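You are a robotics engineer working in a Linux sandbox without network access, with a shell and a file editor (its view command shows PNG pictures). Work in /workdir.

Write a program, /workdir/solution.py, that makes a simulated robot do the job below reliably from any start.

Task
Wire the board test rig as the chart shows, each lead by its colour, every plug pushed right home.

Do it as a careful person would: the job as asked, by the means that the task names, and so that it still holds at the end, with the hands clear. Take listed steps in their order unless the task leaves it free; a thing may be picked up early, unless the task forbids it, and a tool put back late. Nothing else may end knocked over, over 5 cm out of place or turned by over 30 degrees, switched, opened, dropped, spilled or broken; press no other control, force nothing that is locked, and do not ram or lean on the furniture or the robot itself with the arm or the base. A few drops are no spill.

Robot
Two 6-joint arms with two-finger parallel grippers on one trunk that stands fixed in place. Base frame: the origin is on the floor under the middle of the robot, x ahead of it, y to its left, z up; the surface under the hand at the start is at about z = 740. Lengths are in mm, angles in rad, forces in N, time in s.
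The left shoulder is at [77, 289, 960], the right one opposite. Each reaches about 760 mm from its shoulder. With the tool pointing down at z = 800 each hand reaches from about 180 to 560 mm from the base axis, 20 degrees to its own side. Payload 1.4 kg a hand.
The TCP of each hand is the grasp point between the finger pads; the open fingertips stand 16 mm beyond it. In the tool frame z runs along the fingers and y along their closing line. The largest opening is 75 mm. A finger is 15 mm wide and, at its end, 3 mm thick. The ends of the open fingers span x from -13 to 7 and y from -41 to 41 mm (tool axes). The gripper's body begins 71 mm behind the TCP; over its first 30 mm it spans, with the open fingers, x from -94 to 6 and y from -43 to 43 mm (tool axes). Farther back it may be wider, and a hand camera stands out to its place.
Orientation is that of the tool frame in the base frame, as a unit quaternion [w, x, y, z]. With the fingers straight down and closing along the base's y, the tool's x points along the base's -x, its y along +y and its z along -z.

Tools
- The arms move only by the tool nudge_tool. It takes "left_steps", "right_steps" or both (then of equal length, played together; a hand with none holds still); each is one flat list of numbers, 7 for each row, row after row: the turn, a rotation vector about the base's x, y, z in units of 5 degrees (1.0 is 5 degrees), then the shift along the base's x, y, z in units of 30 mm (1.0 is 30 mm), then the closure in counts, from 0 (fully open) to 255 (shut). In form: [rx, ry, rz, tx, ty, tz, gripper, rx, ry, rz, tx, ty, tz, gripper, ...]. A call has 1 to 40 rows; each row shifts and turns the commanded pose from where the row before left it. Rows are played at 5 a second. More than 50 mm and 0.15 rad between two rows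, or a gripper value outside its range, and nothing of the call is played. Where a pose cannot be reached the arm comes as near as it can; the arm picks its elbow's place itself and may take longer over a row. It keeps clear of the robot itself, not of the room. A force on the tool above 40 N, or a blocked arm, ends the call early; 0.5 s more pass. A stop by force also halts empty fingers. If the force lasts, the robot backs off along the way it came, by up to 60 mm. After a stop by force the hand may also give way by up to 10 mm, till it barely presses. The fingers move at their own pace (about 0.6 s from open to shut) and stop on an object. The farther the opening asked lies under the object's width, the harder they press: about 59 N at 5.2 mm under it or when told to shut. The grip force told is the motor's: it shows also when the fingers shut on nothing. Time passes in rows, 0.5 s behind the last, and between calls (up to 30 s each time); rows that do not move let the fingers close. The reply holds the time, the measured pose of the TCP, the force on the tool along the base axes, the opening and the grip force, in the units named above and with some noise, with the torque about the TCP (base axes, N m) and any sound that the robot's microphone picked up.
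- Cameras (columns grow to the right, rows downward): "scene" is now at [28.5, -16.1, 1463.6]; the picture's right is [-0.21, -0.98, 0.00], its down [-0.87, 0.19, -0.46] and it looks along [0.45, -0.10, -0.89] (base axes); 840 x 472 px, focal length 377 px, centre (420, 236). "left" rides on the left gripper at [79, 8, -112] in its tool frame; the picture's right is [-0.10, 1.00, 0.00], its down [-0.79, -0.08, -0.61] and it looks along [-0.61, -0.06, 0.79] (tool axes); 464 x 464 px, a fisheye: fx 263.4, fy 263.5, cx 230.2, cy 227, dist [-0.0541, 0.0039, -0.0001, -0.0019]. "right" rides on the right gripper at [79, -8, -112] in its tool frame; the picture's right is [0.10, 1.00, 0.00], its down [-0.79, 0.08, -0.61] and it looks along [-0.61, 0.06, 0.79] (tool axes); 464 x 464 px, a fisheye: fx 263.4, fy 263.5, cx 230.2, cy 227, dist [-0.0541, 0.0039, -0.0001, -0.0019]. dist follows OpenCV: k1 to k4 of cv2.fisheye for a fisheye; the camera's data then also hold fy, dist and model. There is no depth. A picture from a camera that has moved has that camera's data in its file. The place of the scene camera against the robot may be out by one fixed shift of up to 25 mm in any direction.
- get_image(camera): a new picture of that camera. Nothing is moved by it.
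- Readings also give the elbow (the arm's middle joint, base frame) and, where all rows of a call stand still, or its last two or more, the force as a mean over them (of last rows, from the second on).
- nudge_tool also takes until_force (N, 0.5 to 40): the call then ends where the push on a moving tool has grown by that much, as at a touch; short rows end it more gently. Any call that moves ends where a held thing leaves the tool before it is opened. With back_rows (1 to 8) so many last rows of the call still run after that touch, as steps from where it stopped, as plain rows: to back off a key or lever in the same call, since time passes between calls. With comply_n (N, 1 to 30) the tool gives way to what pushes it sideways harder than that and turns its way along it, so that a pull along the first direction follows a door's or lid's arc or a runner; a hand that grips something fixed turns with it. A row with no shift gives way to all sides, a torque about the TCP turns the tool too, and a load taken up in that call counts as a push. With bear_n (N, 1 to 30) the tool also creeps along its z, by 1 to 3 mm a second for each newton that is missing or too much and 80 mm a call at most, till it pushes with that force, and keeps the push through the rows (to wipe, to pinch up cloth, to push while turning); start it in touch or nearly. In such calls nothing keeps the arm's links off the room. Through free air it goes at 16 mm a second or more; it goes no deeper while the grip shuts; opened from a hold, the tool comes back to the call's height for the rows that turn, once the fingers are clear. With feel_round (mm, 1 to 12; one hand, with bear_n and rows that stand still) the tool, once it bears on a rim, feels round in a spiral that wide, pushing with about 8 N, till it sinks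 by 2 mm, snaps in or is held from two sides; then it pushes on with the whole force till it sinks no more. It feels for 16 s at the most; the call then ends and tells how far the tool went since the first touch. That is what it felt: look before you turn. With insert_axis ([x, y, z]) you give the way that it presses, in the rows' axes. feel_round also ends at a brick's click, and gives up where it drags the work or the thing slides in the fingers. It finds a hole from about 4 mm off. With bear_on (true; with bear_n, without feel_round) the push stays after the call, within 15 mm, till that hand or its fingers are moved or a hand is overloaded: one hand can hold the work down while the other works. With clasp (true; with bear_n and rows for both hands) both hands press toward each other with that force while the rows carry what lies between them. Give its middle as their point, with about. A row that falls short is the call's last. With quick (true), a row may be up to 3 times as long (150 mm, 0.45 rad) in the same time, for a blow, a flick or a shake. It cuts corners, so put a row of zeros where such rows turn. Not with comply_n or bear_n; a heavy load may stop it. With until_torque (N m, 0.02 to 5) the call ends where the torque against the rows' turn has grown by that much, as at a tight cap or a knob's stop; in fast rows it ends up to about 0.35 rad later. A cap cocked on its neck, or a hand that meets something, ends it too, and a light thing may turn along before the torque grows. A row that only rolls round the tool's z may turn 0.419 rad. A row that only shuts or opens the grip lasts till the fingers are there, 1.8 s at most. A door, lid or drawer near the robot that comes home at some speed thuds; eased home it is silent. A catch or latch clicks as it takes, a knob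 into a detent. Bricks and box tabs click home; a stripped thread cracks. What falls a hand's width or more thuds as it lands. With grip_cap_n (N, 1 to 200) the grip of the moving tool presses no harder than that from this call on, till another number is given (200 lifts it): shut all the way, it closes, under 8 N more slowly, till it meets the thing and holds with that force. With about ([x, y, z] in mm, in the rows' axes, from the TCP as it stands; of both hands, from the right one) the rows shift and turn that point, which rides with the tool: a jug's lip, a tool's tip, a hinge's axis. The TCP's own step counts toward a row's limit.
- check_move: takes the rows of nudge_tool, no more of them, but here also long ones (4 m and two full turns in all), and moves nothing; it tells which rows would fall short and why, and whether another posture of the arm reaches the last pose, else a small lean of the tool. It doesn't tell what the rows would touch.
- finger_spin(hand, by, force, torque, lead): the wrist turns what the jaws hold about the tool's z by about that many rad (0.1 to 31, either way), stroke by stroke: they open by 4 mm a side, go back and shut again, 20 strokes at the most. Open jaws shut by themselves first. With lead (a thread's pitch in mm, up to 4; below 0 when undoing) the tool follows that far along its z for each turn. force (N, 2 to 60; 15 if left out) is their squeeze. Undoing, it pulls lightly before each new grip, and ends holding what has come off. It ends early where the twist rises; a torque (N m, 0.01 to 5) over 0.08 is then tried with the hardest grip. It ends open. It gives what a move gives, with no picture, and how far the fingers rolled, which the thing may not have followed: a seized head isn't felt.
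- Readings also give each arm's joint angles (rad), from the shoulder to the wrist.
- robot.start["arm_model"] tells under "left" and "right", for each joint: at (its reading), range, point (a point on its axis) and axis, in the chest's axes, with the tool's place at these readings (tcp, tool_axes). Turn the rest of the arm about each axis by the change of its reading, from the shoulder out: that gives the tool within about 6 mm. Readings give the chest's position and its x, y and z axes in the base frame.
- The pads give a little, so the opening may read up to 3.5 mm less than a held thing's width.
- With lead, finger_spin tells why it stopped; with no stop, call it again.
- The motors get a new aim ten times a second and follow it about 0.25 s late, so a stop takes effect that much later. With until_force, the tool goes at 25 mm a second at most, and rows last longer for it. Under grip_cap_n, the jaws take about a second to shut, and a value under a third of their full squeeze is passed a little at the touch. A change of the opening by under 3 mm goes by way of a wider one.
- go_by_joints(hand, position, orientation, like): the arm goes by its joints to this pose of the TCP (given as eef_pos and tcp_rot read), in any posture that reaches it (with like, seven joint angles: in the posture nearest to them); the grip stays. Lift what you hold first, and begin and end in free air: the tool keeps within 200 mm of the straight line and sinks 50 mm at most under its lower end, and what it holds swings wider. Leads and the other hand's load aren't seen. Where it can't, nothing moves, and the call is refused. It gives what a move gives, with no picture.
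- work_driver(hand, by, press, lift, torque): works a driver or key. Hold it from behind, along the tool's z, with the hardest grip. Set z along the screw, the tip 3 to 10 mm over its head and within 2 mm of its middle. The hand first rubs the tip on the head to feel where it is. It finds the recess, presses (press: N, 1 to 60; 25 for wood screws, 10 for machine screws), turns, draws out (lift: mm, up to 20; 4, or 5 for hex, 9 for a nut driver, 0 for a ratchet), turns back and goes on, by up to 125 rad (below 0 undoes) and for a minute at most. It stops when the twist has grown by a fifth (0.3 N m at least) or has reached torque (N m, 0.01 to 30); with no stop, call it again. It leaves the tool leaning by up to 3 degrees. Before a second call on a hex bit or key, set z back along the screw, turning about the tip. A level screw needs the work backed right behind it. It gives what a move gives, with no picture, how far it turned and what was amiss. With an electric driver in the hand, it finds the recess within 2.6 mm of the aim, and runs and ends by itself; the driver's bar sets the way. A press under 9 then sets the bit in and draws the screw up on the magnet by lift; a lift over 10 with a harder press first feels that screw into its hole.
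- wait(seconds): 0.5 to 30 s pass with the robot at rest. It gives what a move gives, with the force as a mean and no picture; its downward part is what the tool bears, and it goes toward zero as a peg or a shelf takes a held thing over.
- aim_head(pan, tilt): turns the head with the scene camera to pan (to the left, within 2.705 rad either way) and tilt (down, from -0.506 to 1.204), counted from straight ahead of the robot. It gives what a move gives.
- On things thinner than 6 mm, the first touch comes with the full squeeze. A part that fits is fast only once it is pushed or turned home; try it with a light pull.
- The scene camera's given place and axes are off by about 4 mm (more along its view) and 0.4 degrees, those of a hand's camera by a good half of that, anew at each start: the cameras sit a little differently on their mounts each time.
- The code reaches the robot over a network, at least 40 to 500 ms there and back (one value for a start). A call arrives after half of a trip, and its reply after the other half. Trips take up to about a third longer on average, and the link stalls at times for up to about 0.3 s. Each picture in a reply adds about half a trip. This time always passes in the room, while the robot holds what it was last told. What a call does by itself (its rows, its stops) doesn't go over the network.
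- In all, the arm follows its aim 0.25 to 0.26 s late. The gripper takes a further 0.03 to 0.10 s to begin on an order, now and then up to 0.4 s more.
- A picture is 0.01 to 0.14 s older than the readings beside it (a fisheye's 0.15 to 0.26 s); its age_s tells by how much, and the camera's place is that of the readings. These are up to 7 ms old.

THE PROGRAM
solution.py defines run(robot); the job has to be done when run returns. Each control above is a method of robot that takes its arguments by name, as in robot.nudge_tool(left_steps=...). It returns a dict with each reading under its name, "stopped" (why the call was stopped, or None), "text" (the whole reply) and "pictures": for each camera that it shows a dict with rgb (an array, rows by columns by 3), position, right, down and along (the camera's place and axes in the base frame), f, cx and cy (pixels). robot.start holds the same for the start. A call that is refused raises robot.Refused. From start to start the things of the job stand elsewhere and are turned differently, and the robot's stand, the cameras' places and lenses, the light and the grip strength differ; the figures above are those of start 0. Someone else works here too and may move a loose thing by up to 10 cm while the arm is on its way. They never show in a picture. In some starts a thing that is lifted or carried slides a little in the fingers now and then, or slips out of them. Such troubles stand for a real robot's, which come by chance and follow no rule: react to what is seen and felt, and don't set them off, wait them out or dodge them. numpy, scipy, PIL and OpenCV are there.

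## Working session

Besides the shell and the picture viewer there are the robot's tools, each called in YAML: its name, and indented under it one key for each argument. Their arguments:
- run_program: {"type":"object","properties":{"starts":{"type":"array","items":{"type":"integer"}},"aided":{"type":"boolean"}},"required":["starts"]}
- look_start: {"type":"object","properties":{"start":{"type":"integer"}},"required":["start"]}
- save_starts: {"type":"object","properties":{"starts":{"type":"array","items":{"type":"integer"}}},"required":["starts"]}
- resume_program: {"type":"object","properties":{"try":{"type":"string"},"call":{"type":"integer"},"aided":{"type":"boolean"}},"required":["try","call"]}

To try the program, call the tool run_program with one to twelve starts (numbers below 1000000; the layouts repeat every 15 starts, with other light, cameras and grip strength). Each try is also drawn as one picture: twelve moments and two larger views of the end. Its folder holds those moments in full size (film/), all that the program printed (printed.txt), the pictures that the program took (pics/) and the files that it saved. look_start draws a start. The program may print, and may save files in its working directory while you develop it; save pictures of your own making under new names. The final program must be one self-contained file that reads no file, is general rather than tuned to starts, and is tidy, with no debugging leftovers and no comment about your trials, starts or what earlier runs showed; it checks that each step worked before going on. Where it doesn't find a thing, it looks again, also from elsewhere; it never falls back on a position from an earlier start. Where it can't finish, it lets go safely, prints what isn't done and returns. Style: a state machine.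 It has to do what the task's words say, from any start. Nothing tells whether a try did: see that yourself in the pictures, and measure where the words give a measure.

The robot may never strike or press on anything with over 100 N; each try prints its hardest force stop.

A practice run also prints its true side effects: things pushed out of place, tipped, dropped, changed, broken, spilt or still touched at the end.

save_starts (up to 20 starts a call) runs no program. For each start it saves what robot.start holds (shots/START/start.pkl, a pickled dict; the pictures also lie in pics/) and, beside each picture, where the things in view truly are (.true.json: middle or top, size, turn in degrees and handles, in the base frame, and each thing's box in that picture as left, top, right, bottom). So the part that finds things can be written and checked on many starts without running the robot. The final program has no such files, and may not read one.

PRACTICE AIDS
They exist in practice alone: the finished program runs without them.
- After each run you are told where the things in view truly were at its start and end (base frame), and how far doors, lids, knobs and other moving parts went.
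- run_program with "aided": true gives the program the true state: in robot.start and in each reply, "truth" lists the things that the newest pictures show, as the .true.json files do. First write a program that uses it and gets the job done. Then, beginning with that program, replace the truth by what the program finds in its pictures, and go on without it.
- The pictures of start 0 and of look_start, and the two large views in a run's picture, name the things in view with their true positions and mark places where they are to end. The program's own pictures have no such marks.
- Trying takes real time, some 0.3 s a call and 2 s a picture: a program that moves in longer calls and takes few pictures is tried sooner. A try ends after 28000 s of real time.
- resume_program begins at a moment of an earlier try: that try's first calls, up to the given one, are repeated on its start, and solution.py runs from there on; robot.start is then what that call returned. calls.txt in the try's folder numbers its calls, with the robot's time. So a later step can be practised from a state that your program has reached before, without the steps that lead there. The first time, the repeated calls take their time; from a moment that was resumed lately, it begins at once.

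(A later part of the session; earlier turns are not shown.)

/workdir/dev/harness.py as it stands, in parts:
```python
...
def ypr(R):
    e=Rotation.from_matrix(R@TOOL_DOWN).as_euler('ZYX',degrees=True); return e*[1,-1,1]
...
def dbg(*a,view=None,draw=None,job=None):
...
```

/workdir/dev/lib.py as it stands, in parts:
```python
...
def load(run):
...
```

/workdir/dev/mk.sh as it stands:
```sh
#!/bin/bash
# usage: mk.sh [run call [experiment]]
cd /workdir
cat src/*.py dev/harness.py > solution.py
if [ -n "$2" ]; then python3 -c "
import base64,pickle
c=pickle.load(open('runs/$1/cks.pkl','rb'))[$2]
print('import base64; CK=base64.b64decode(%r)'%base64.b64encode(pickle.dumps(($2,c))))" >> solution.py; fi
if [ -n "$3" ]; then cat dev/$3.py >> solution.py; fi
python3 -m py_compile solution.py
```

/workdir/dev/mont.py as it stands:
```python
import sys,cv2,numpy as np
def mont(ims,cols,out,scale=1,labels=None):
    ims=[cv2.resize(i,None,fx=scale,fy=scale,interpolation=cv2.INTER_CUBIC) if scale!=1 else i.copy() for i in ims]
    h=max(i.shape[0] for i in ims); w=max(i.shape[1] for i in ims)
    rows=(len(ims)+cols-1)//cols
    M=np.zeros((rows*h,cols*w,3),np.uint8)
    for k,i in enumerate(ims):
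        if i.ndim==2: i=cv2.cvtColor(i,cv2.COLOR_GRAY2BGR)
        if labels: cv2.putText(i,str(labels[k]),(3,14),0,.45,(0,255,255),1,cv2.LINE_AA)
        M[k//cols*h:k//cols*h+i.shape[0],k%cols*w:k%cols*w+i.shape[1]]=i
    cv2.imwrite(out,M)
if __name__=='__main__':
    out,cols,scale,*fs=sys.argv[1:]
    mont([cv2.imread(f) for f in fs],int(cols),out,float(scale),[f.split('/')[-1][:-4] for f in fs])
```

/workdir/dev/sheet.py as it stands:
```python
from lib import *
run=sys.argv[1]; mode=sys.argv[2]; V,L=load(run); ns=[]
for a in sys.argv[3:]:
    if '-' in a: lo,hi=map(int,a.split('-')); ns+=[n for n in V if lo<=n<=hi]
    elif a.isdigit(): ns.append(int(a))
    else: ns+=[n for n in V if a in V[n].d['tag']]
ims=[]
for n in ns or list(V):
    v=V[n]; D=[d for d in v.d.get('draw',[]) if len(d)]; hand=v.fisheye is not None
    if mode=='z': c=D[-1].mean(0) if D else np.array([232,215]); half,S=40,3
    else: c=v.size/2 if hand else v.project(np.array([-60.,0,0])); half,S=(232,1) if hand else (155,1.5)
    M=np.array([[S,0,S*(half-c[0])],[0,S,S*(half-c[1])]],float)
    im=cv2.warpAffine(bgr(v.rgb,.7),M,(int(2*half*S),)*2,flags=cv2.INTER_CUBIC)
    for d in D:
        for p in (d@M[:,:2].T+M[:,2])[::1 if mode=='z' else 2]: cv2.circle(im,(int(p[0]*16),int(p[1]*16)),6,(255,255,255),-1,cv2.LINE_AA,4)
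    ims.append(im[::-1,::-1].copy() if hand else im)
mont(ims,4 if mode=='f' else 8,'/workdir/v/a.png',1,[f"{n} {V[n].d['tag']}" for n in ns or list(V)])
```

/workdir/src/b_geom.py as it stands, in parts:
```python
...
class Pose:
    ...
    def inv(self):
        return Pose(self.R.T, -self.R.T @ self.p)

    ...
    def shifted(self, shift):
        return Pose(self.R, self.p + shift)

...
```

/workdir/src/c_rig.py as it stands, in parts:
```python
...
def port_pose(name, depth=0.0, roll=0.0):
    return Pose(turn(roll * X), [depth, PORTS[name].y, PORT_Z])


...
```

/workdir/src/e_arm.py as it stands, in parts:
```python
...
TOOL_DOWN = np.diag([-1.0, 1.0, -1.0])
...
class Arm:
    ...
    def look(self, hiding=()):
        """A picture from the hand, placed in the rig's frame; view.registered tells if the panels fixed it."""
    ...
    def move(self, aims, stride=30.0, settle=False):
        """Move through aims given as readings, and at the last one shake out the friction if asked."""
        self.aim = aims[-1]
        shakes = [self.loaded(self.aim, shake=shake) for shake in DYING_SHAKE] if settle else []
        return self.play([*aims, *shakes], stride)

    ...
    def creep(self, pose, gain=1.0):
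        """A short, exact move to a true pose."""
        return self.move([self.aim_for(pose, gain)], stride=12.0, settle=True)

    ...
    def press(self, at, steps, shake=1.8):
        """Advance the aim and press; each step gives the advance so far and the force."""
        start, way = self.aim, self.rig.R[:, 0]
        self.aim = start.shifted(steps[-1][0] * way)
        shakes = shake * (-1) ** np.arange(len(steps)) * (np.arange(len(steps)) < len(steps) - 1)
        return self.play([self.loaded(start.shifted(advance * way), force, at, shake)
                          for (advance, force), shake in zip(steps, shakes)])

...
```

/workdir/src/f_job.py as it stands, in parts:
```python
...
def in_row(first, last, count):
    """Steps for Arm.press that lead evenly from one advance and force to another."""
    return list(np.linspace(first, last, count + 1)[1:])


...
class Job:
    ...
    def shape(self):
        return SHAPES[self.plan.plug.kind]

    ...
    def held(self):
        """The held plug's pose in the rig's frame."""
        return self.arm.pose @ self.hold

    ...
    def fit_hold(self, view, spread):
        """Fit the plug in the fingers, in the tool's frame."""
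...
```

```bash
cd /workdir; cut -c1-170 runs/013_start0/dbg.txt | head -230
```

```text
   0     0 state find_rig
   3     5 state next_lead
   3     5 state survey
   4     5 plugs [('barrel', ([-87., 200.]), 25, (0.76)), ('barrel', ([-64., 149.]), 25, (0.74))]
   4     5 state calibrate
   6     8 calibrate left [ 0.78  1.09 -1.1 ] 0.98
   6     8 state sight
   8     9 jump [-5.73 13.13 -4.76]
   8     9 plugs [('barrel', ([-64., 148.]), 22, (0.85)), ('barrel', ([-88., 200.]), 25, (0.85))]
   8     9 state grasp
   8     9 plan left supply 4 V [36.  0.  0.] True
  10    12 track [-88.78 198.93   5.98] 24.25 share 0.98 0.89
  14    18 track [-89.52 198.7    6.  ] 24.70 share 0.93 0.81
  14    18 down 1.39 0.01 0.91
  15    19 gap 10.40
  16    19 hold [-0.22  0.06 -0.3  -0.67  0.21  0.39] share 0.72
  16    19 state carry
  17    23 state insert
  18    23 hold [-0.09  0.25 -0.12  0.02 -0.1   0.03] share 0.78
  20    26 off [ 3.61 -0.13 -1.05]
  22    29 off [ 0.35 -0.31  0.33]
  24    33 hold [ 0.16  0.37  0.23  0.19 -0.06  0.12] share 0.77
  24    33 tip [2.32 0.33 0.58]
  24    33 state push
  26    35 hold [ 0.06 -0.32  0.09 -0.08 -0.02 -0.04] share 0.69
  26    35 pushed 6 [-5.62  0.37  0.65] [-0.18 -0.64  0.05]
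  28    38 hold [ 0.14 -0.03  0.2   0.02  0.01  0.04] share 0.79
  28    38 pushed 9 [-4.92  0.41  0.7 ] [-0.48 -0.58 -0.02]
  29    40 TEXT ['heard: snap']
  29    40 STOPPED left stopped in row 8 (left hand): the arm was blocked; the commanded pose is now the measured one
  30    40 hold [ 0.15  0.1   0.23 -0.02  0.03  0.02] share 0.66
  30    40 pushed 12 [-0.9   0.27  0.61] [-0.29 -0.4  -0.18]
  31    44 STOPPED left stopped in row 10 (left hand): the arm was blocked; the commanded pose is now the measured one
  32    44 hold [0.09 0.08 0.15 0.04 0.05 0.04] share 0.67
  32    44 pushed 16 [-0.88  0.26  0.58] [ 0.01 -0.58 -0.  ]
  36    48 seat supply 4 V [ 0.78 -0.19  0.  ] share 0.96
  36    48 state next_lead
  36    48 state survey
  39    51 plugs [('barrel', ([-56., 134.]), -33, (0.72))]
  39    51 state calibrate
  39    51 state sight
  41    54 plugs [('barrel', ([-56., 134.]), -34, (0.85))]
  41    54 state grasp
  41    54 plan left meter IN [36.  0.  0.] True
  43    56 track [-55.92 134.66   5.99] -33.72 share 0.93 0.88
  47    63 track [-86.63 154.44   5.97] 147.55 share 0.44 0.61
  47    63 track [-55.24 134.45   5.95] -32.14 share 1.00 0.85
  47    63 down -0.14 0.10 0.85
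  48    64 gap 10.40
  49    64 hold [-0.56  0.12 -0.77 -0.03 -0.08  0.1 ] share 0.68
  49    64 state carry
  50    67 state insert
  51    67 hold [ 0.23 -0.43  0.35  0.26  0.06  0.18] share 0.68
  53    70 off [ 1.75  0.97 -1.02]
  55    73 off [0.1  0.47 0.09]
  57    77 hold [ 0.05  0.05  0.08  0.03  0.05 -0.01] share 0.67
  57    77 tip [ 3.77 -0.06 -0.08]
  57    77 state push
  59    80 hold [ 0.04  0.13  0.07 -0.05  0.12 -0.03] share 0.66
  59    80 pushed 6 [-3.82  0.1   0.1 ] [-0.52 -1.16 -0.22]
  61    82 hold [0.12 0.06 0.19 0.05 0.12 0.04] share 0.65
  61    82 pushed 9 [-2.95  0.1   0.13] [-0.65 -1.36 -0.18]
  62    85 TEXT ['heard: snap']
  62    85 STOPPED left stopped in row 8 (left hand): the arm was blocked; the commanded pose is now the measured one
  63    85 hold [ 0.14  0.3   0.21 -0.02  0.13  0.04] share 0.66
  63    85 pushed 12 [ 0.87  0.02 -0.05] [-0.44 -1.45 -0.63]
  64    88 STOPPED left stopped in row 10 (left hand): the arm was blocked; the commanded pose is now the measured one
  65    88 hold [ 0.11 -0.09  0.18  0.03 -0.04 -0.05] share 0.63
  65    88 pushed 16 [ 0.95 -0.   -0.08] [-0.26 -1.65 -0.43]
  69    92 seat meter IN [ 0.76 -0.05 -0.  ] share 0.89
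  69    92 state next_lead
  69    92 state survey
  72    96 plugs [('jack', ([ -25., -264.]), -4, (0.62)), ('jack', ([ -27., -320.]), -4, (0.6))]
  72    96 state calibrate
  74    98 calibrate right [-1.13  2.    3.41] 0.94
  74    98 state sight
  76   100 jump [-3.24  5.46  0.19]
  76   100 plugs [('jack', ([ -25., -263.]), -4, (0.87)), ('jack', ([ -28., -319.]), -4, (0.87))]
  76   100 state grasp
  76   100 plan right tester AUDIO [36.  0.  0.] True
  78   102 track [ -25.57 -262.73    5.47] -3.10 share 1.00 0.88
  82   109 track [ -23.77 -262.01    5.46] -2.81 share 0.96 0.81
  82   109 down -1.45 -1.36 -0.28
  83   110 gap 9.20
  84   110 hold [ 0.3   0.2   0.39 -0.93 -0.11  0.66] share 0.63
  84   110 state carry
  85   113 state insert
  86   113 hold [-0.01 -0.5  -0.03  0.25  0.08  0.14] share 0.67
  88   116 off [ 1.87  0.91 -1.63]
  90   119 off [ 0.1  -0.1  -0.74]
  92   123 hold [ 0.03 -0.14  0.04  0.04 -0.02  0.03] share 0.69
  92   123 tip [ 3.62 -0.1  -0.27]
  92   123 state push
  94   125 hold [-0.02 -0.13 -0.03  0.02  0.04  0.01] share 0.63
  94   125 pushed 6 [-3.32 -0.2  -0.35] [0.38 0.31 0.24]
  95   128 TEXT ['heard: snap']
  95   128 STOPPED right stopped in row 8 (right hand): the arm was blocked; the commanded pose is now the measured one
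  96   128 hold [ 0.03 -0.27  0.02  0.   -0.01  0.02] share 0.67
  96   128 pushed 9 [ 1.52 -0.18 -0.31] [0.42 0.48 0.59]
  97   131 STOPPED right stopped in row 10 (right hand): the arm was blocked; the commanded pose is now the measured one
  98   131 hold [ 0.01 -0.02 -0.01  0.02 -0.05  0.06] share 0.63
  98   131 pushed 12 [ 1.61 -0.12 -0.19] [0.07 0.08 0.42]
  99   134 STOPPED right stopped in row 10 (right hand): the arm was blocked; the commanded pose is now the measured one
 100   134 hold [ 0.04 -0.12  0.04  0.04 -0.    0.07] share 0.67
 100   134 pushed 16 [ 1.65 -0.09 -0.07] [-0.19 -0.05  0.12]
 104   138 seat tester AUDIO [ 0.9   0.01 -0.01] share 1.00
 104   138 state next_lead
 104   138 state survey
 107   142 plugs [('jack', ([ -28., -322.]), -25, (0.61))]
 107   142 state calibrate
 107   142 state sight
 109   145 plugs [('jack', ([ -29., -320.]), -22, (0.83))]
 109   145 state grasp
 109   145 plan right speaker IN [36.  0.  0.] True
 111   147 track [ -29.34 -320.39    5.48] -23.65 share 0.96 0.86
 115   154 track [ -29.55 -319.75    5.49] -23.62 share 0.75 0.69
 115   154 down 0.94 0.38 0.59
 116   155 gap 9.60
 117   155 hold [ 0.2   0.24  0.29 -0.01 -0.09  0.1 ] share 0.81
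 117   155 state carry
 118   158 state insert
 119   158 hold [ 0.08 -0.01  0.1   0.08 -0.15  0.14] share 0.73
 121   161 off [ 2.42 -0.69  0.44]
 123   165 hold [0.04 0.14 0.06 0.01 0.04 0.07] share 0.72
 123   165 tip [ 4.33  1.36 -0.6 ]
 123   165 state push
 125   167 hold [-0.02  0.47 -0.02  0.1   0.07  0.15] share 0.75
 125   167 pushed 6 [-2.03  1.55 -0.89] [ 0.19 -0.72  0.19]
 127   170 hold [0.08 0.09 0.09 0.09 0.   0.13] share 0.74
 127   170 pushed 9 [-0.38  1.71 -0.93] [ 0.11 -0.74  0.06]
 128   172 TEXT ['heard: snap']
 128   172 STOPPED right stopped in row 8 (right hand): the arm was blocked; the commanded pose is now the measured one
 129   172 hold [ 0.11  0.21  0.15  0.11 -0.04  0.12] share 0.70
 129   172 pushed 12 [ 2.52  1.17 -0.73] [ 0.06 -1.15 -0.33]
 130   176 STOPPED right stopped in row 10 (right hand): the arm was blocked; the commanded pose is now the measured one
 131   176 hold [-0.04  0.21 -0.05  0.04  0.05  0.07] share 0.74
 131   176 pushed 16 [ 2.82  1.4  -0.94] [ 0.2  -1.36 -0.34]
 135   180 seat speaker IN [ 0.93  0.07 -0.01] share 0.98
 135   180 state next_lead
 135   180 state survey
 138   183 plugs [('usb-a', ([-53., -15.]), 14, (0.8)), ('usb-c', ([-39., -70.]), 14, (0.78))]
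 138   183 state calibrate
 138   183 state sight
 140   187 plugs [('usb-a', ([-54., -15.]), 14, (0.89)), ('usb-c', ([-40., -70.]), 12, (0.88))]
 140   187 state grasp
 140   187 plan left programmer PHONE [36.  0.  0.] True
 142   190 track [-53.34 -15.44   4.43] 13.24 share 0.95 0.91
 146   196 track [-54.   -15.24   4.35] 13.62 share 0.93 0.89
 146   196 down 1.55 0.31 0.26
 147   197 gap 16.60
 148   197 hold [ 0.17  0.01  0.41 -0.25 -0.12  0.33] share 0.91
 148   197 state carry
 149   200 state insert
 150   200 hold [ 0.   -0.18 -0.06  0.03  0.07  0.21] share 0.80
 152   203 off [ 1.87  0.28 -3.77]
 154   206 off [1.05 0.38 1.94]
 156   209 off [-0.6   0.25 -0.97]
 158   212 off [ 1.38 -0.81  1.45]
 160   216 hold [ 0.07 -0.01 -0.08 -0.07 -0.02  0.09] share 0.85
 160   216 tip [ 1.58 -0.14 -0.54]
 160   216 state push
 162   218 hold [-0.01 -0.6  -0.07 -0.33 -0.01 -0.08] share 0.81
 162   218 pushed 6 [-5.16 -0.17 -0.33] [-0.82 -1.43  0.38]
 163   221 TEXT ['heard: snap']
 164   221 hold [ 0.03 -0.11 -0.16 -0.15  0.03  0.04] share 0.73
 164   221 pushed 9 [-0.39 -0.22 -0.31] [-0.78 -1.08  0.44]
 166   223 hold [ 0.05  0.1  -0.09 -0.09 -0.03  0.04] share 0.83
 166   223 pushed 12 [-0.34 -0.2  -0.29] [-0.68 -1.43  0.17]
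 167   226 STOPPED left stopped in row 8 (left hand): the arm was blocked; the commanded pose is now the measured one
 168   226 hold [-0.07  0.11 -0.02 -0.08 -0.13  0.06] share 0.88
 168   226 pushed 16 [-0.56 -0.24 -0.25] [-0.84 -2.16 -0.14]
 172   230 seat programmer PHONE [-0.02 -0.48  0.  ] share 0.95
 172   230 state next_lead
 172   230 state survey
 175   234 plugs [('usb-c', ([ -8., -78.]), 0, (0.72))]
 175   234 state calibrate
 175   234 state sight
 177   238 plugs [('usb-c', ([ -8., -78.]), 0, (0.88))]
 177   238 state grasp
 177   238 plan right tester DATA [36.  0.  0.] True
 179   240 track [ -8.19 -78.35   4.47] -0.50 share 0.93 0.91
 183   246 track [ -8.1  -78.47   4.48] -0.13 share 0.86 0.91
 183   246 down 0.43 0.19 0.96
 184   248 gap 12.60
 185   248 hold [-0.14  0.29 -0.11 -0.43 -0.01  0.39] share 0.75
 185   248 state carry
 186   251 state insert
 187   251 hold [-0.02 -0.19  0.05  0.1   0.17  0.19] share 0.79
 189   254 off [ 2.21 -0.86 -1.64]
 191   257 off [ 0.76 -0.71  0.29]
 193   261 hold [-0.02 -0.26 -0.08 -0.08 -0.02  0.08] share 0.75
 193   261 tip [ 0.52  1.51 -0.33]
 196   265 off [-1.02 -1.29  1.93]
 198   268 off [ 0.97 -0.71 -0.54]
 200   272 hold [-0.1  -0.23 -0.14 -0.11 -0.03  0.1 ] share 0.75
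 200   272 tip [ 0.61  1.42 -0.35]
 203   277 off [ 0.8  -0.16  2.31]
 205   280 off [0.77 0.07 0.33]
 207   284 hold [-0.15 -0.19 -0.2  -0.06  0.01  0.11] share 0.78
 207   284 tip [ 0.81  0.99 -0.3 ]
 210   288 off [ 0.56 -0.45  3.17]
 212   291 off [ 0.36 -0.93 -0.92]
 214   294 off [ 0.07 -0.06 -1.03]
 216   297 off [-0.25 -1.17 -0.22]
 218   301 hold [-0.03 -0.24 -0.14 -0.08  0.05  0.11] share 0.81
 218   301 tip [ 0.19  2.26 -2.17]
 221   306 off [ 0.89 -0.26  2.85]
 223   309 off [-0.56  0.16 -0.25]
 225   313 hold [-0.03 -0.06 -0.01 -0.05 -0.03  0.07] share 0.75
 225   313 tip [ 0.15  3.74 -1.46]
 228   317 off [0.13 0.84 3.08]
 230   320 off [ 0.67 -0.54 -0.13]
 232   324 hold [-0.06 -0.57 -0.16 -0.18  0.02  0.01] share 0.75
 232   324 tip [ 0.91  0.35 -0.3 ]
 235   329 off [-2.11 -3.69  1.39]
 237   332 off [0.88 0.43 0.69]
 239   336 hold [-0.04 -0.33 -0.01 -0.08 -0.02  0.09] share 0.75
 239   336 tip [0.26 2.63 2.09]
 242   340 off [-0.73 -0.76  1.99]
 244   343 off [ 0.85 -0.21  1.06]
 246   346 off [ 0.82 -0.53  0.64]
 248   350 hold [-0.07 -0.35 -0.05 -0.14  0.06  0.08] share 0.80
 248   350 tip [ 0.24  2.17 -2.23]
 251   355 state next_lead
 251   355 state survey
 254   358 plugs [('usb-c', ([  -8., -126.]), -18, (0.72))]
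 254   358 state calibrate
 254   358 state sight
 256   362 plugs [('usb-c', ([  -7., -125.]), -16, (0.86))]
 256   362 state grasp
```

View /workdir/runs/013_start0/film.png

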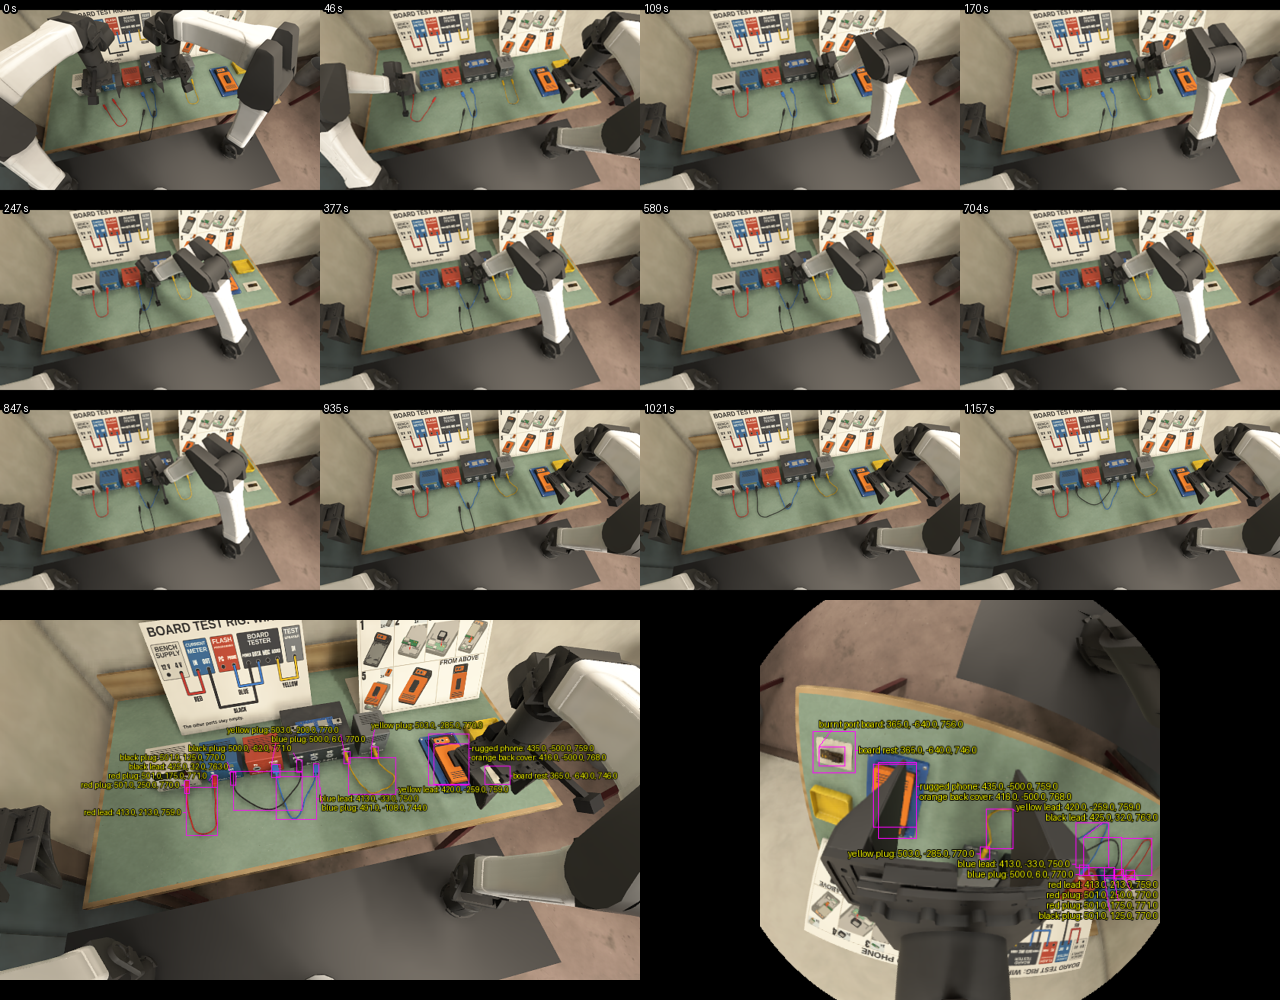

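```bash
cd /workdir; awk '$1>256' runs/013_start0/dbg.txt | grep -v -E " (off|hold|state) " | cut -c1-150 | awk '$1>590 || /tip|plan|gap/' | head -150
```

```text
 263   372 gap 12.60
 272   384 tip [0.03 1.39 0.02]
 281   399 tip [0.09 1.27 0.02]
 288   410 tip [0.07 1.18 0.  ]
 299   428 tip [-0.34  2.07 -2.26]
 310   445 tip [-0.28  3.03 -0.82]
 317   457 tip [0.33 0.85 0.02]
 324   468 tip [0.35 0.56 0.11]
 333   482 tip [-0.29  2.07 -3.62]
 341   494 plan right tester DATA [36.  0.  0.] True
 348   504 gap 12.90
 359   520 tip [ 0.52  1.38 -0.25]
 368   534 tip [0.1  2.66 0.11]
 377   549 tip [ 0.17  2.43 -0.46]
 388   566 tip [ 0.53  1.5  -0.28]
 399   584 tip [ 0.14  2.94 -0.77]
 406   595 tip [ 0.97  0.4  -0.27]
 413   606 tip [0.11 2.17 1.15]
 424   624 tip [ 0.16  2.77 -3.07]
 432   636 plan right tester DATA [36.  0.  0.] True
 439   646 gap 12.60
 446   657 tip [ 0.29  1.54 -0.21]
 457   674 tip [-0.18  2.74 -0.95]
 464   686 tip [ 0.46  1.38 -0.2 ]
 473   700 tip [ 0.51  1.34 -0.86]
 482   714 tip [-0.19  2.7  -0.89]
 489   726 tip [ 0.62  0.52 -0.85]
 498   740 tip [-0.24  1.42  1.7 ]
 505   752 tip [-0.16  2.4  -3.26]
 513   764 plan right tester DATA [43.  0.  0.] True
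 520   773 gap 12.60
 531   790 tip [ 0.12  1.55 -0.35]
 538   801 tip [ 0.05  1.52 -0.31]
 545   813 tip [-0.26  3.07  1.1 ]
 552   824 tip [-0.23  2.06 -1.32]
 559   836 tip [-0.25  3.08 -0.06]
 566   847 tip [ 0.58  0.46 -0.29]
 573   859 tip [-0.33  1.5   2.76]
 584   876 tip [-0.21  2.08 -4.13]
 592   888 plugs [('usb-c', ([ -41., -116.]), 168, (0.62))]
 594   891 plugs [('usb-c', ([  -8., -124.]), -14, (0.72))]
 596   894 plugs [('usb-c', ([ -43., -115.]), 166, (0.63))]
 598   898 plugs [('usb-c', ([  -8., -124.]), -14, (0.71))]
 600   901 plugs [('usb-c', ([  -7., -124.]), -14, (0.87))]
 600   901 plan right tester DATA [36.  0.  0.] True
 602   903 track [ -42.94 -115.34    4.49] 167.04 share 0.49 0.65
 607   916 track [ -40.71 -115.41    4.53] 166.66 share 0.67 0.87
 607   916 down 62.17 37.94 20.81
 609   918 track [ -38.82 -115.33    4.58] 166.91 share 0.66 0.87
 613   921 track [ -35.67 -115.31    4.66] 165.99 share 0.71 0.87
 613   921 down 90.27 79.04 56.59
 615   922 UNREGISTERED 0.80 0.29
 615   922 track [ -34.72 -115.58    4.64] 165.34 share 0.79 0.87
 619   925 UNREGISTERED 0.89 0.26
 619   925 track [ -31.78 -113.6     4.92] 165.71 share 0.82 0.87
 619   925 down 94.78 81.38 50.63
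 621   927 gap 0.00
 626   935 plugs [('usb-c', ([  -8., -124.]), -14, (0.71))]
 628   938 plugs [('usb-c', ([ -42., -115.]), 166, (0.62))]
 631   942 plugs [('usb-c', ([  -8., -124.]), -14, (0.71))]
 633   946 plugs [('usb-c', ([ -42., -114.]), 162, (0.63))]
 636   950 plugs [('usb-c', ([  -8., -124.]), -14, (0.71))]
 638   954 plugs [('usb-c', ([ -42., -114.]), 162, (0.63))]
 641   958 plugs [('usb-c', ([  -8., -124.]), -14, (0.71))]
 643   961 plugs [('usb-c', ([ -42., -114.]), 162, (0.64))]
 646   966 plugs [('usb-c', ([  -8., -124.]), -14, (0.72))]
 648   969 plugs [('usb-c', ([ -43., -115.]), 166, (0.62))]
 651   973 plugs [('barrel', ([-140.,   12.]), -4, (0.81)), ('barrel', ([-128.,  -35.]), 2, (0.72))]
 654   978 plugs [('barrel', ([-139.,   13.]), -4, (0.76)), ('barrel', ([-124.,  -35.]), 4, (0.67))]
 654   978 plan left meter OUT [36.  0.  0.] True
 656   980 track [-140.91   13.24    5.97] -3.71 share 0.57 0.82
 660   986 track [-140.72   12.79    5.99] -3.39 share 0.61 0.75
 660   986 down -0.07 0.58 0.54
 661   987 gap 10.40
 670  1002 tip [ 3.65  0.16 -0.67]
 672  1004 pushed 6 [-3.55  0.34 -0.63] [-1.08 -0.89 -0.57]
 674  1007 pushed 9 [-0.28  0.26 -0.63] [-1.1  -0.6  -0.88]
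 675  1009 TEXT ['heard: snap']
 676  1009 pushed 12 [ 1.48  0.19 -0.59] [-0.72 -0.57 -1.15]
 677  1012 STOPPED left stopped in row 8 (left hand): the arm was blocked; the commanded pose is now the measured one
 678  1012 pushed 16 [ 1.32  0.25 -0.54] [-0.85 -1.75 -1.24]
 682  1016 seat meter OUT [ 0.03  0.18 -0.01] share 0.91
 686  1021 plugs [('barrel', ([-136.,  -50.]), -63, (0.68))]
 689  1025 plugs [('barrel', ([-135.,  -52.]), -63, (0.7))]
 689  1025 plan left tester POWER [36.  0.  0.] True
 691  1028 track [-135.03  -49.6     5.99] -60.05 share 0.53 0.65
 695  1034 track [-139.68  -49.      6.03] -65.19 share 0.33 0.57
 695  1034 track [-135.35  -50.79    5.95] -59.85 share 0.56 0.70
 695  1034 down 0.44 3.37 4.52
 697  1036 track [-135.09  -51.23    5.94] -60.80 share 0.63 0.72
 701  1042 track [-136.33  -51.97    6.02] -69.91 share 0.61 0.64
 701  1042 down 0.01 0.73 4.33
 703  1043 track [-135.87  -53.04    5.94] -70.92 share 0.79 0.75
 707  1050 track [-135.59  -52.5     5.93] -69.95 share 0.72 0.63
 707  1050 down 3.02 2.80 3.87
 709  1052 gap 0.00
 715  1060 plugs [('barrel', ([-137.,  -50.]), -72, (0.59))]
 718  1064 plugs [('barrel', ([-136.,  -53.]), -72, (0.7))]
 718  1064 plan left tester POWER [36.  0.  0.] True
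 720  1067 track [-135.65  -51.94    5.94] -70.44 share 0.61 0.74
 724  1074 track [-135.13  -52.43    5.96] -68.92 share 0.65 0.64
 724  1074 down 1.01 3.12 2.49
 726  1075 track [-135.82  -52.39    5.96] -69.72 share 0.54 0.71
 730  1082 track [-135.58  -51.88    5.98] -70.87 share 0.68 0.68
 730  1082 down 1.68 1.88 3.44
 732  1083 track [-135.89  -52.27    5.95] -70.00 share 0.64 0.74
 736  1089 track [-135.11  -52.99    5.94] -69.88 share 0.71 0.65
 736  1089 down 0.52 1.62 4.35
 738  1092 gap 0.00
 744  1100 plugs [('barrel', ([-137.,  -50.]), -72, (0.54))]
 747  1104 plugs [('barrel', ([-137.,  -53.]), -74, (0.7))]
 747  1104 plan left tester POWER [36.  0.  0.] True
 749  1107 track [-134.83  -51.6     5.95] -70.41 share 0.49 0.71
 753  1114 track [-149.7   -10.31    5.98] 105.88 share 0.51 0.57
 753  1114 down 0.87 -4.04 0.39
 755  1115 track [-135.55  -52.05    5.93] -70.44 share 0.54 0.74
 759  1121 track [-135.19  -53.17    5.98] -69.46 share 0.73 0.64
 759  1121 down -0.65 2.01 1.53
 760  1122 gap 10.40
 769  1137 tip [ 4.56 -0.05 -0.05]
 771  1139 pushed 6 [-3.24  0.07  0.06] [-0.95 -1.26  0.14]
 773  1142 pushed 9 [-2.59  0.02  0.04] [-1.33 -1.4  -0.09]
 774  1144 TEXT ['heard: snap']
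 774  1144 STOPPED left stopped in row 8 (left hand): the arm was blocked; the commanded pose is now the measured one
 775  1144 pushed 12 [ 1.47  0.03 -0.24] [-1.04 -1.54 -0.5 ]
 776  1148 STOPPED left stopped in row 10 (left hand): the arm was blocked; the commanded pose is now the measured one
 777  1148 pushed 16 [ 1.44 -0.   -0.23] [-0.81 -1.92 -0.19]
 781  1152 seat tester POWER [ 0.04  0.09 -0.01] share 0.41
 784  1157 cpu 42.28
```

```bash
cd /workdir/dev; python3 sheet.py 013_start0 z 160 164 187 193 200 207 218 225 232 239 248; python3 -c "
from lib import *
V,L=load('013_start0')
for c in L['calls']:
    if c[0] in (29,163): print(c[0],{k:v for k,v in c[3].items() if k!='truth'})
"
```

```text
29 {'stopped': 'stopped in row 8 (left hand): the arm was blocked; the commanded pose is now the measured one', 'time_s': 40.5, 'left_eef_pos': [493.6, 247.6, 790.2], 'left_tcp_rot': [0.333, 0.017, 0.943, -0.002], 'left_wrist_force': [1.5, -1.1, -1.5], 'left_wrist_torque': [0.07, 0.05, 0.04], 'left_finger_gap': 10.4, 'left_grip_force': 59.0, 'left_joint angles': [0.14, 0.511, 0.0, 2.124, -0.169, 1.644, 0.079], 'left_elbow': [208.1, 278.9, 1190.0], 'right_eef_pos': [200.5, -400.7, 997.2], 'right_tcp_rot': [0.0, 0.0, 1.0, -0.008], 'right_wrist_force': [-0.5, 0.4, -0.2], 'right_wrist_torque': [0.01, 0.03, 0.01], 'right_finger_gap': 75.1, 'right_grip_force': 0.1, 'right_joint angles': [-0.49, -0.241, 0.0, 1.967, 1.407, 1.585, -0.489], 'right_elbow': [22.0, -279.9, 1216.1], "left joints allow a turn about the tool's z of": [2.094, -1.92], 'chest position': [0.1, 0.0, 960.0], 'chest axes': [[1.0, -0.0001, 0.0], [0.0001, 1.0, 0.0], [0.0, 0.0, 1.0]], 'head pan, tilt': [-0.213, 1.087], 'heard': 'snap', 'stops so far': 1, 'stopped in row 8 (left hand)': 'the arm was blocked; the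 commanded pose is now the measured one'}
163 {'stopped': None, 'time_s': 220.7, 'left_eef_pos': [493.2, -2.2, 794.7], 'left_tcp_rot': [0.336, 0.003, 0.942, -0.013], 'left_wrist_force': [-9.0, -2.7, 3.7], 'left_wrist_torque': [0.23, 0.16, 0.03], 'left_finger_gap': 16.6, 'left_grip_force': 59.1, 'left_joint angles': [0.688, 0.81, 0.0, 1.538, 0.215, 1.962, 0.565], 'left_elbow': [223.1, 166.1, 1142.1], 'right_eef_pos': [205.0, -399.8, 1002.5], 'right_tcp_rot': [0.011, 0.004, 1.0, 0.002], 'right_wrist_force': [0.1, -0.6, -0.7], 'right_wrist_torque': [0.02, 0.0, -0.04], 'right_finger_gap': 74.7, 'right_grip_force': 0.1, 'right_joint angles': [-0.497, -0.232, 0.0, 1.937, 1.421, 1.559, -0.489], 'right_elbow': [24.0, -281.0, 1217.1], "left joints allow a turn about the tool's z of": [2.618, -1.396], 'chest position': [-0.2, 0.0, 960.0], 'chest axes': [[1.0, 0.0, 0.0002], [0.0, 1.0, 0.0], [-0.0002, 0.0, 1.0]], 'head pan, tilt': [-0.213, 1.087], 'heard': 'snap', 'stops so far': 9}
```

View /workdir/v/a.png

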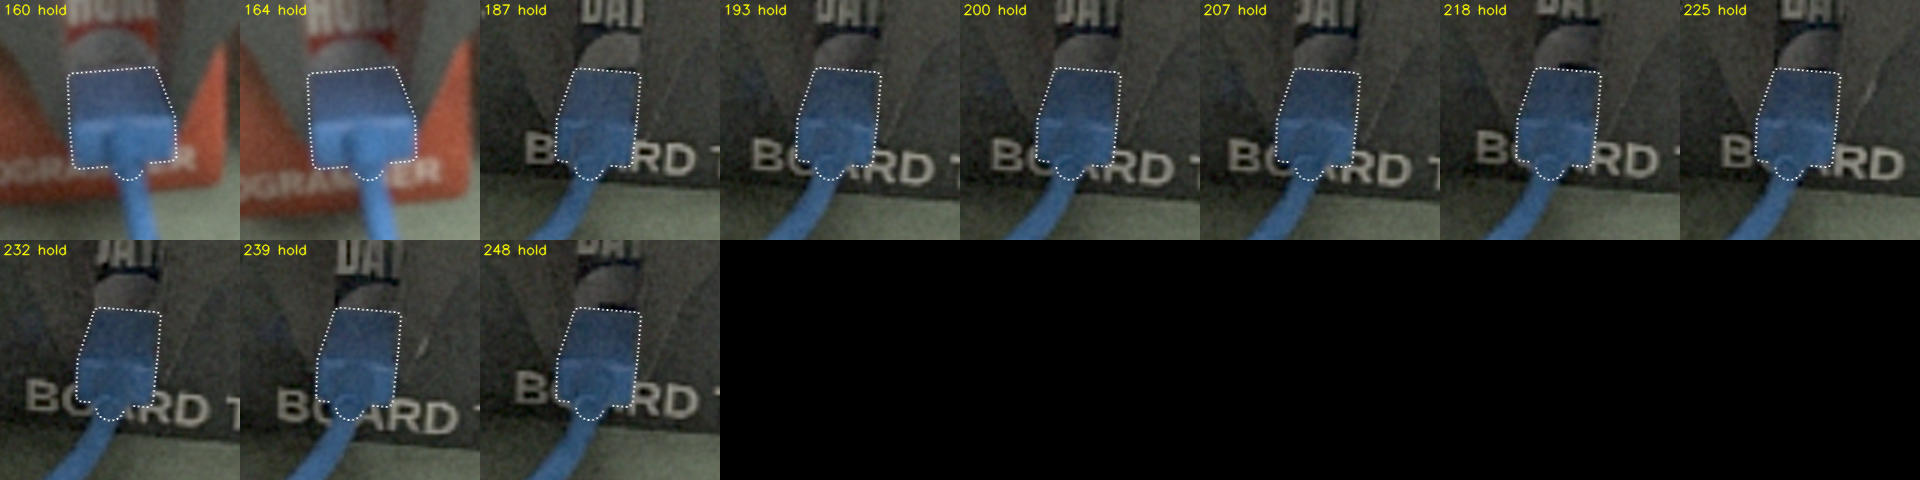

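```bash
cd /workdir/dev; python3 sheet.py 013_start0 f 686 689 691 695 701 707 753 759
```

```text
(no output)
```

View /workdir/v/a.png

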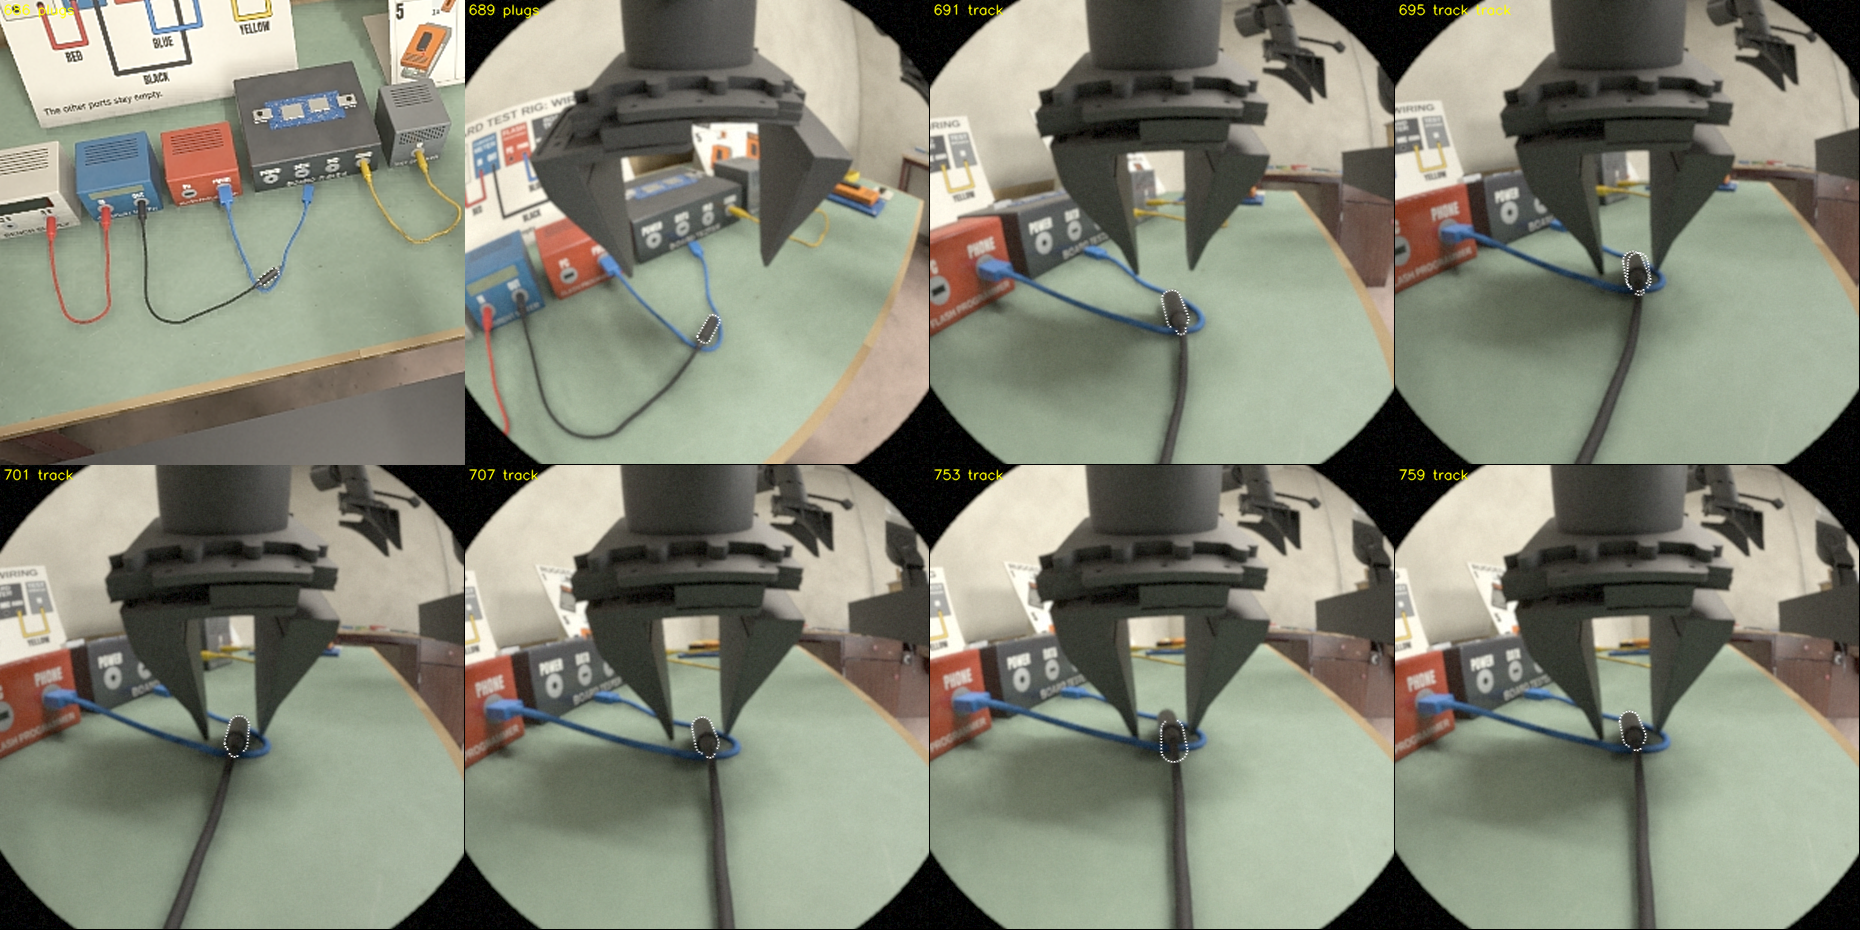

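```bash
cd /workdir; cat > dev/x1.py <<'E'
def experiment(self):
    arm, port, pin = self.arm, self.plan.port, self.shape.pin
    self.hold = self.fit_hold(self.look(), [0.01, 0.02, 0.01, 0.5, 0.3, 0.5]).pose
    for aside, up in ((0,0),(-1.2,0),(-2,0),(-3,0),(-4,0),(-1.6,1),(-1.6,-1)):
        goal = port_pose(port, -pin - 7, self.roll).shifted([0, aside, up])
        for gain in (1, 1, 0.7, 0.7):
            arm.creep(goal @ self.hold.inv(), gain)
            self.look()
            off = self.held(pin * X) - goal(pin * X)
            if np.abs(off[1:]).max() < 0.8 and abs(off[0]) < 2.5: break
        dbg("off", aside, up, off)
        arm.aim = arm.aim.shifted(self.rig.R @ (off * [0, -0.6, -0.6]))
        hover=arm.aim
        way = 7 - off[0] + 1.5
        arm.press(self.hold(pin * X), in_row((0, 0), (way, 0), 10) + in_row((way, 0), (way + 1.5, 3.5), 7))
        before=3.5
        for force in (3.5,5.5,7.5):
            if force>before: arm.press(self.hold(pin * X), in_row((0,before),(0,force),4)+[(0,force)]*4)
            before=force
            self.look()
            tip = self.held(pin * X) - port_pose(port).p
            dbg("tip", force, tip, ypr(self.held.R @ TOOL_DOWN))
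            if tip[0]>2.2: break
        if tip[0]>1.2: arm.press(self.hold(pin * X), in_row((0,before),(-6,-7),6)+in_row((-6,-7),(-10,0),3))
        arm.move([hover], stride=12)
E
dev/mk.sh 013_start0 186 x1
```

```text
(no output)
```

resume_program:
  try: "013_start0"
  call: 186

```text
start 0: the program ran to its end; ended at 398 s after 99 calls; force stops 0; side effects: rig blue lead b is still touched; picture: runs/014_start0/film.png
truly, at the start (base frame, mm): red lead middle [344.0, 137.0, 743.0]; red plug middle [414.0, 200.0, 746.0], turned -66.0 degrees; red plug middle [437.0, 149.0, 746.0], turned -66.0 degrees; black lead middle [245.0, 6.0, 742.0]; black plug middle [338.0, 2.0, 746.0], turned -109.0 degrees; black plug middle [319.0, -51.0, 746.0], turned -110.0 degrees; blue lead middle [365.0, -48.0, 743.0]; blue plug middle [448.0, -12.0, 744.0], turned -77.0 degrees; blue plug middle [460.0, -67.0, 744.0], turned -77.0 degrees; yellow lead middle [384.0, -278.0, 743.0]; yellow plug middle [476.0, -255.0, 745.0], turned -93.0 degrees; yellow plug middle [473.0, -311.0, 745.0], turned -93.0 degrees; orange back cover middle [416.0, -500.0, 768.0], turned -90.0 degrees
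truly, at the end (base frame, mm): red lead middle [413.0, 213.0, 759.0]; red plug middle [501.0, 250.0, 770.0], turned -91.0 degrees; red plug middle [501.0, 175.0, 771.0], turned -91.0 degrees; black lead middle [276.0, -3.0, 743.0]; black plug middle [359.0, 20.0, 746.0], turned -97.0 degrees; black plug middle [371.0, -19.0, 746.0], turned -83.0 degrees; blue lead middle [408.0, -39.0, 757.0]; blue plug middle [500.0, 6.0, 770.0], turned -89.0 degrees; blue plug middle [481.0, -110.0, 766.0], turned -90.0 degrees; yellow lead middle [413.0, -243.0, 758.0]; yellow plug middle [503.0, -200.0, 770.0], turned -90.0 degrees; yellow plug middle [503.0, -285.0, 770.0], turned -90.0 degrees; wiring chart middle [806.0, 64.0, 873.0], turned -89.0 degrees; rugged phone middle [435.0, -500.0, 759.0], turned -90.0 degrees; orange back cover middle [416.0, -500.0, 768.0], turned -90.0 degrees
```

```bash
cd /workdir; cut -c1-140 runs/014_start0/dbg.txt
```

```text
 187     0 hold [-0.01 -0.29  0.12  0.05  0.07  0.16] share 0.78
 193   260 off 0 0 [-1.16 -0.01 -0.16]
 195   264 tip 3.50 [ 0.37  2.68 -1.64] [ 0.82 -0.52 -0.16]
 197   266 tip 5.50 [ 0.43  2.71 -1.81] [ 0.56 -0.48 -0.27]
 199   268 tip 7.50 [ 0.45  2.81 -1.91] [ 0.6  -0.52 -0.38]
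 206   279 off -1.20 0 [-0.09 -0.55 -0.33]
 208   283 tip 3.50 [ 0.82 -0.47 -0.28] [ 0.02  0.12 -0.13]
 210   286 tip 5.50 [ 1.57 -0.31 -0.31] [ 0.03 -0.01 -0.39]
 212   288 tip 7.50 [ 2.67 -0.25 -0.28] [-0.14  0.32 -0.55]
 218   297 off -2 0 [1.64 0.07 0.57]
 220   301 tip 3.50 [ 0.67 -1.03 -0.26] [0.25 0.33 0.07]
 222   304 tip 5.50 [ 1.45 -0.7  -0.23] [ 0.17  0.43 -0.14]
 224   306 tip 7.50 [ 2.49 -0.43 -0.26] [ 0.07  0.54 -0.29]
 232   318 off -3 0 [0.29 0.15 0.59]
 234   322 tip 3.50 [ 0.75 -1.07 -0.3 ] [ 0.36 -0.08  0.05]
 236   324 tip 5.50 [ 1.59 -0.63 -0.26] [ 0.3   0.07 -0.  ]
 238   327 tip 7.50 [ 2.68 -0.36 -0.24] [ 0.23  0.56 -0.01]
 248   342 off -4 0 [-0.46  0.21 -0.6 ]
 250   346 tip 3.50 [ 0.15 -3.33 -0.57] [ 0.29 -0.35  0.  ]
 252   348 tip 5.50 [ 0.19 -3.31 -0.3 ] [-0.02 -0.82 -0.36]
 254   351 tip 7.50 [ 0.2  -3.22 -0.54] [-0.08 -0.48 -0.59]
 263   364 off -1.60 1 [-0.91 -0.53 -0.9 ]
 265   369 tip 3.50 [ 0.92 -0.7  -0.26] [ 0.21 -0.35 -0.07]
 267   371 tip 5.50 [ 1.54 -0.59 -0.26] [ 0.01 -0.01 -0.31]
 269   373 tip 7.50 [ 2.65 -0.37 -0.27] [-0.02  0.18 -0.13]
 277   385 off -1.60 -1 [-0.22 -0.64 -0.35]
 279   390 tip 3.50 [ 1.08 -0.02 -0.23] [ 0.38 -0.22 -0.07]
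 281   392 tip 5.50 [ 2.08  0.15 -0.24] [-0.07  0.14 -0.23]
 283   394 tip 7.50 [ 2.74  0.18 -0.21] [-0.04  0.13 -0.21]
 285   398 cpu 2.21
```

```bash
cd /workdir/dev; python3 - <<'E'
from lib import *
V,L=load('013_start0')
for n in (24,26,28,30,32,36,96,100,104,131,135,164,168,172,672,674,676,678,682,771,773,775,777,781):
    T=V[n].d['truth'] or []
    print(n,[(o['name'][:3],o['centre'],o['yaw']) for o in T if 'plug' in o['name'] and o['centre'][2]>760 and abs(o['centre'][1]-7.3-V[n].tool.p[1])<15])
print({o['name']:o['size'] for n in (8,76,140,654) for o in V[n].d['truth'] if 'plug' in o['name']})
E
python3 sheet.py 013_start0 z 16 18 30 36 69 84 86 96 104 135 172 656 660 662 664 676 682 761 763 775 781 691 707 759
```

```text
24 [('red', [494.0, 250.0, 770.0], -91.0)]
26 [('red', [496.0, 250.0, 770.0], -91.0)]
28 [('red', [497.0, 250.0, 770.0], -91.0)]
30 [('red', [501.0, 250.0, 770.0], -91.0)]
32 [('red', [501.0, 250.0, 770.0], -91.0)]
36 [('red', [501.0, 250.0, 770.0], -91.0)]
96 [('yel', [503.0, -200.0, 770.0], -89.0)]
100 [('yel', [503.0, -200.0, 770.0], -90.0)]
104 [('yel', [503.0, -200.0, 770.0], -90.0)]
131 [('yel', [503.0, -285.0, 770.0], -90.0)]
135 [('yel', [503.0, -285.0, 770.0], -90.0)]
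164 [('blu', [500.0, 7.0, 770.0], -90.0)]
168 [('blu', [500.0, 7.0, 770.0], -90.0)]
172 [('blu', [500.0, 7.0, 770.0], -90.0)]
672 [('bla', [496.0, 125.0, 770.0], -91.0)]
674 [('bla', [499.0, 125.0, 770.0], -91.0)]
676 [('bla', [501.0, 125.0, 770.0], -91.0)]
678 [('bla', [501.0, 125.0, 770.0], -91.0)]
682 [('bla', [501.0, 125.0, 770.0], -91.0)]
771 [('bla', [496.0, -62.0, 772.0], -92.0)]
773 [('bla', [496.0, -62.0, 772.0], -92.0)]
775 [('bla', [500.0, -62.0, 772.0], -92.0)]
777 [('bla', [500.0, -62.0, 772.0], -92.0)]
781 [('bla', [500.0, -62.0, 771.0], -92.0)]
{'red plug': [12.0, 12.0, 48.0], 'black plug': [12.0, 12.0, 48.0], 'blue plug': [14.0, 9.0, 44.0], 'yellow plug': [11.0, 11.0, 52.0]}
```

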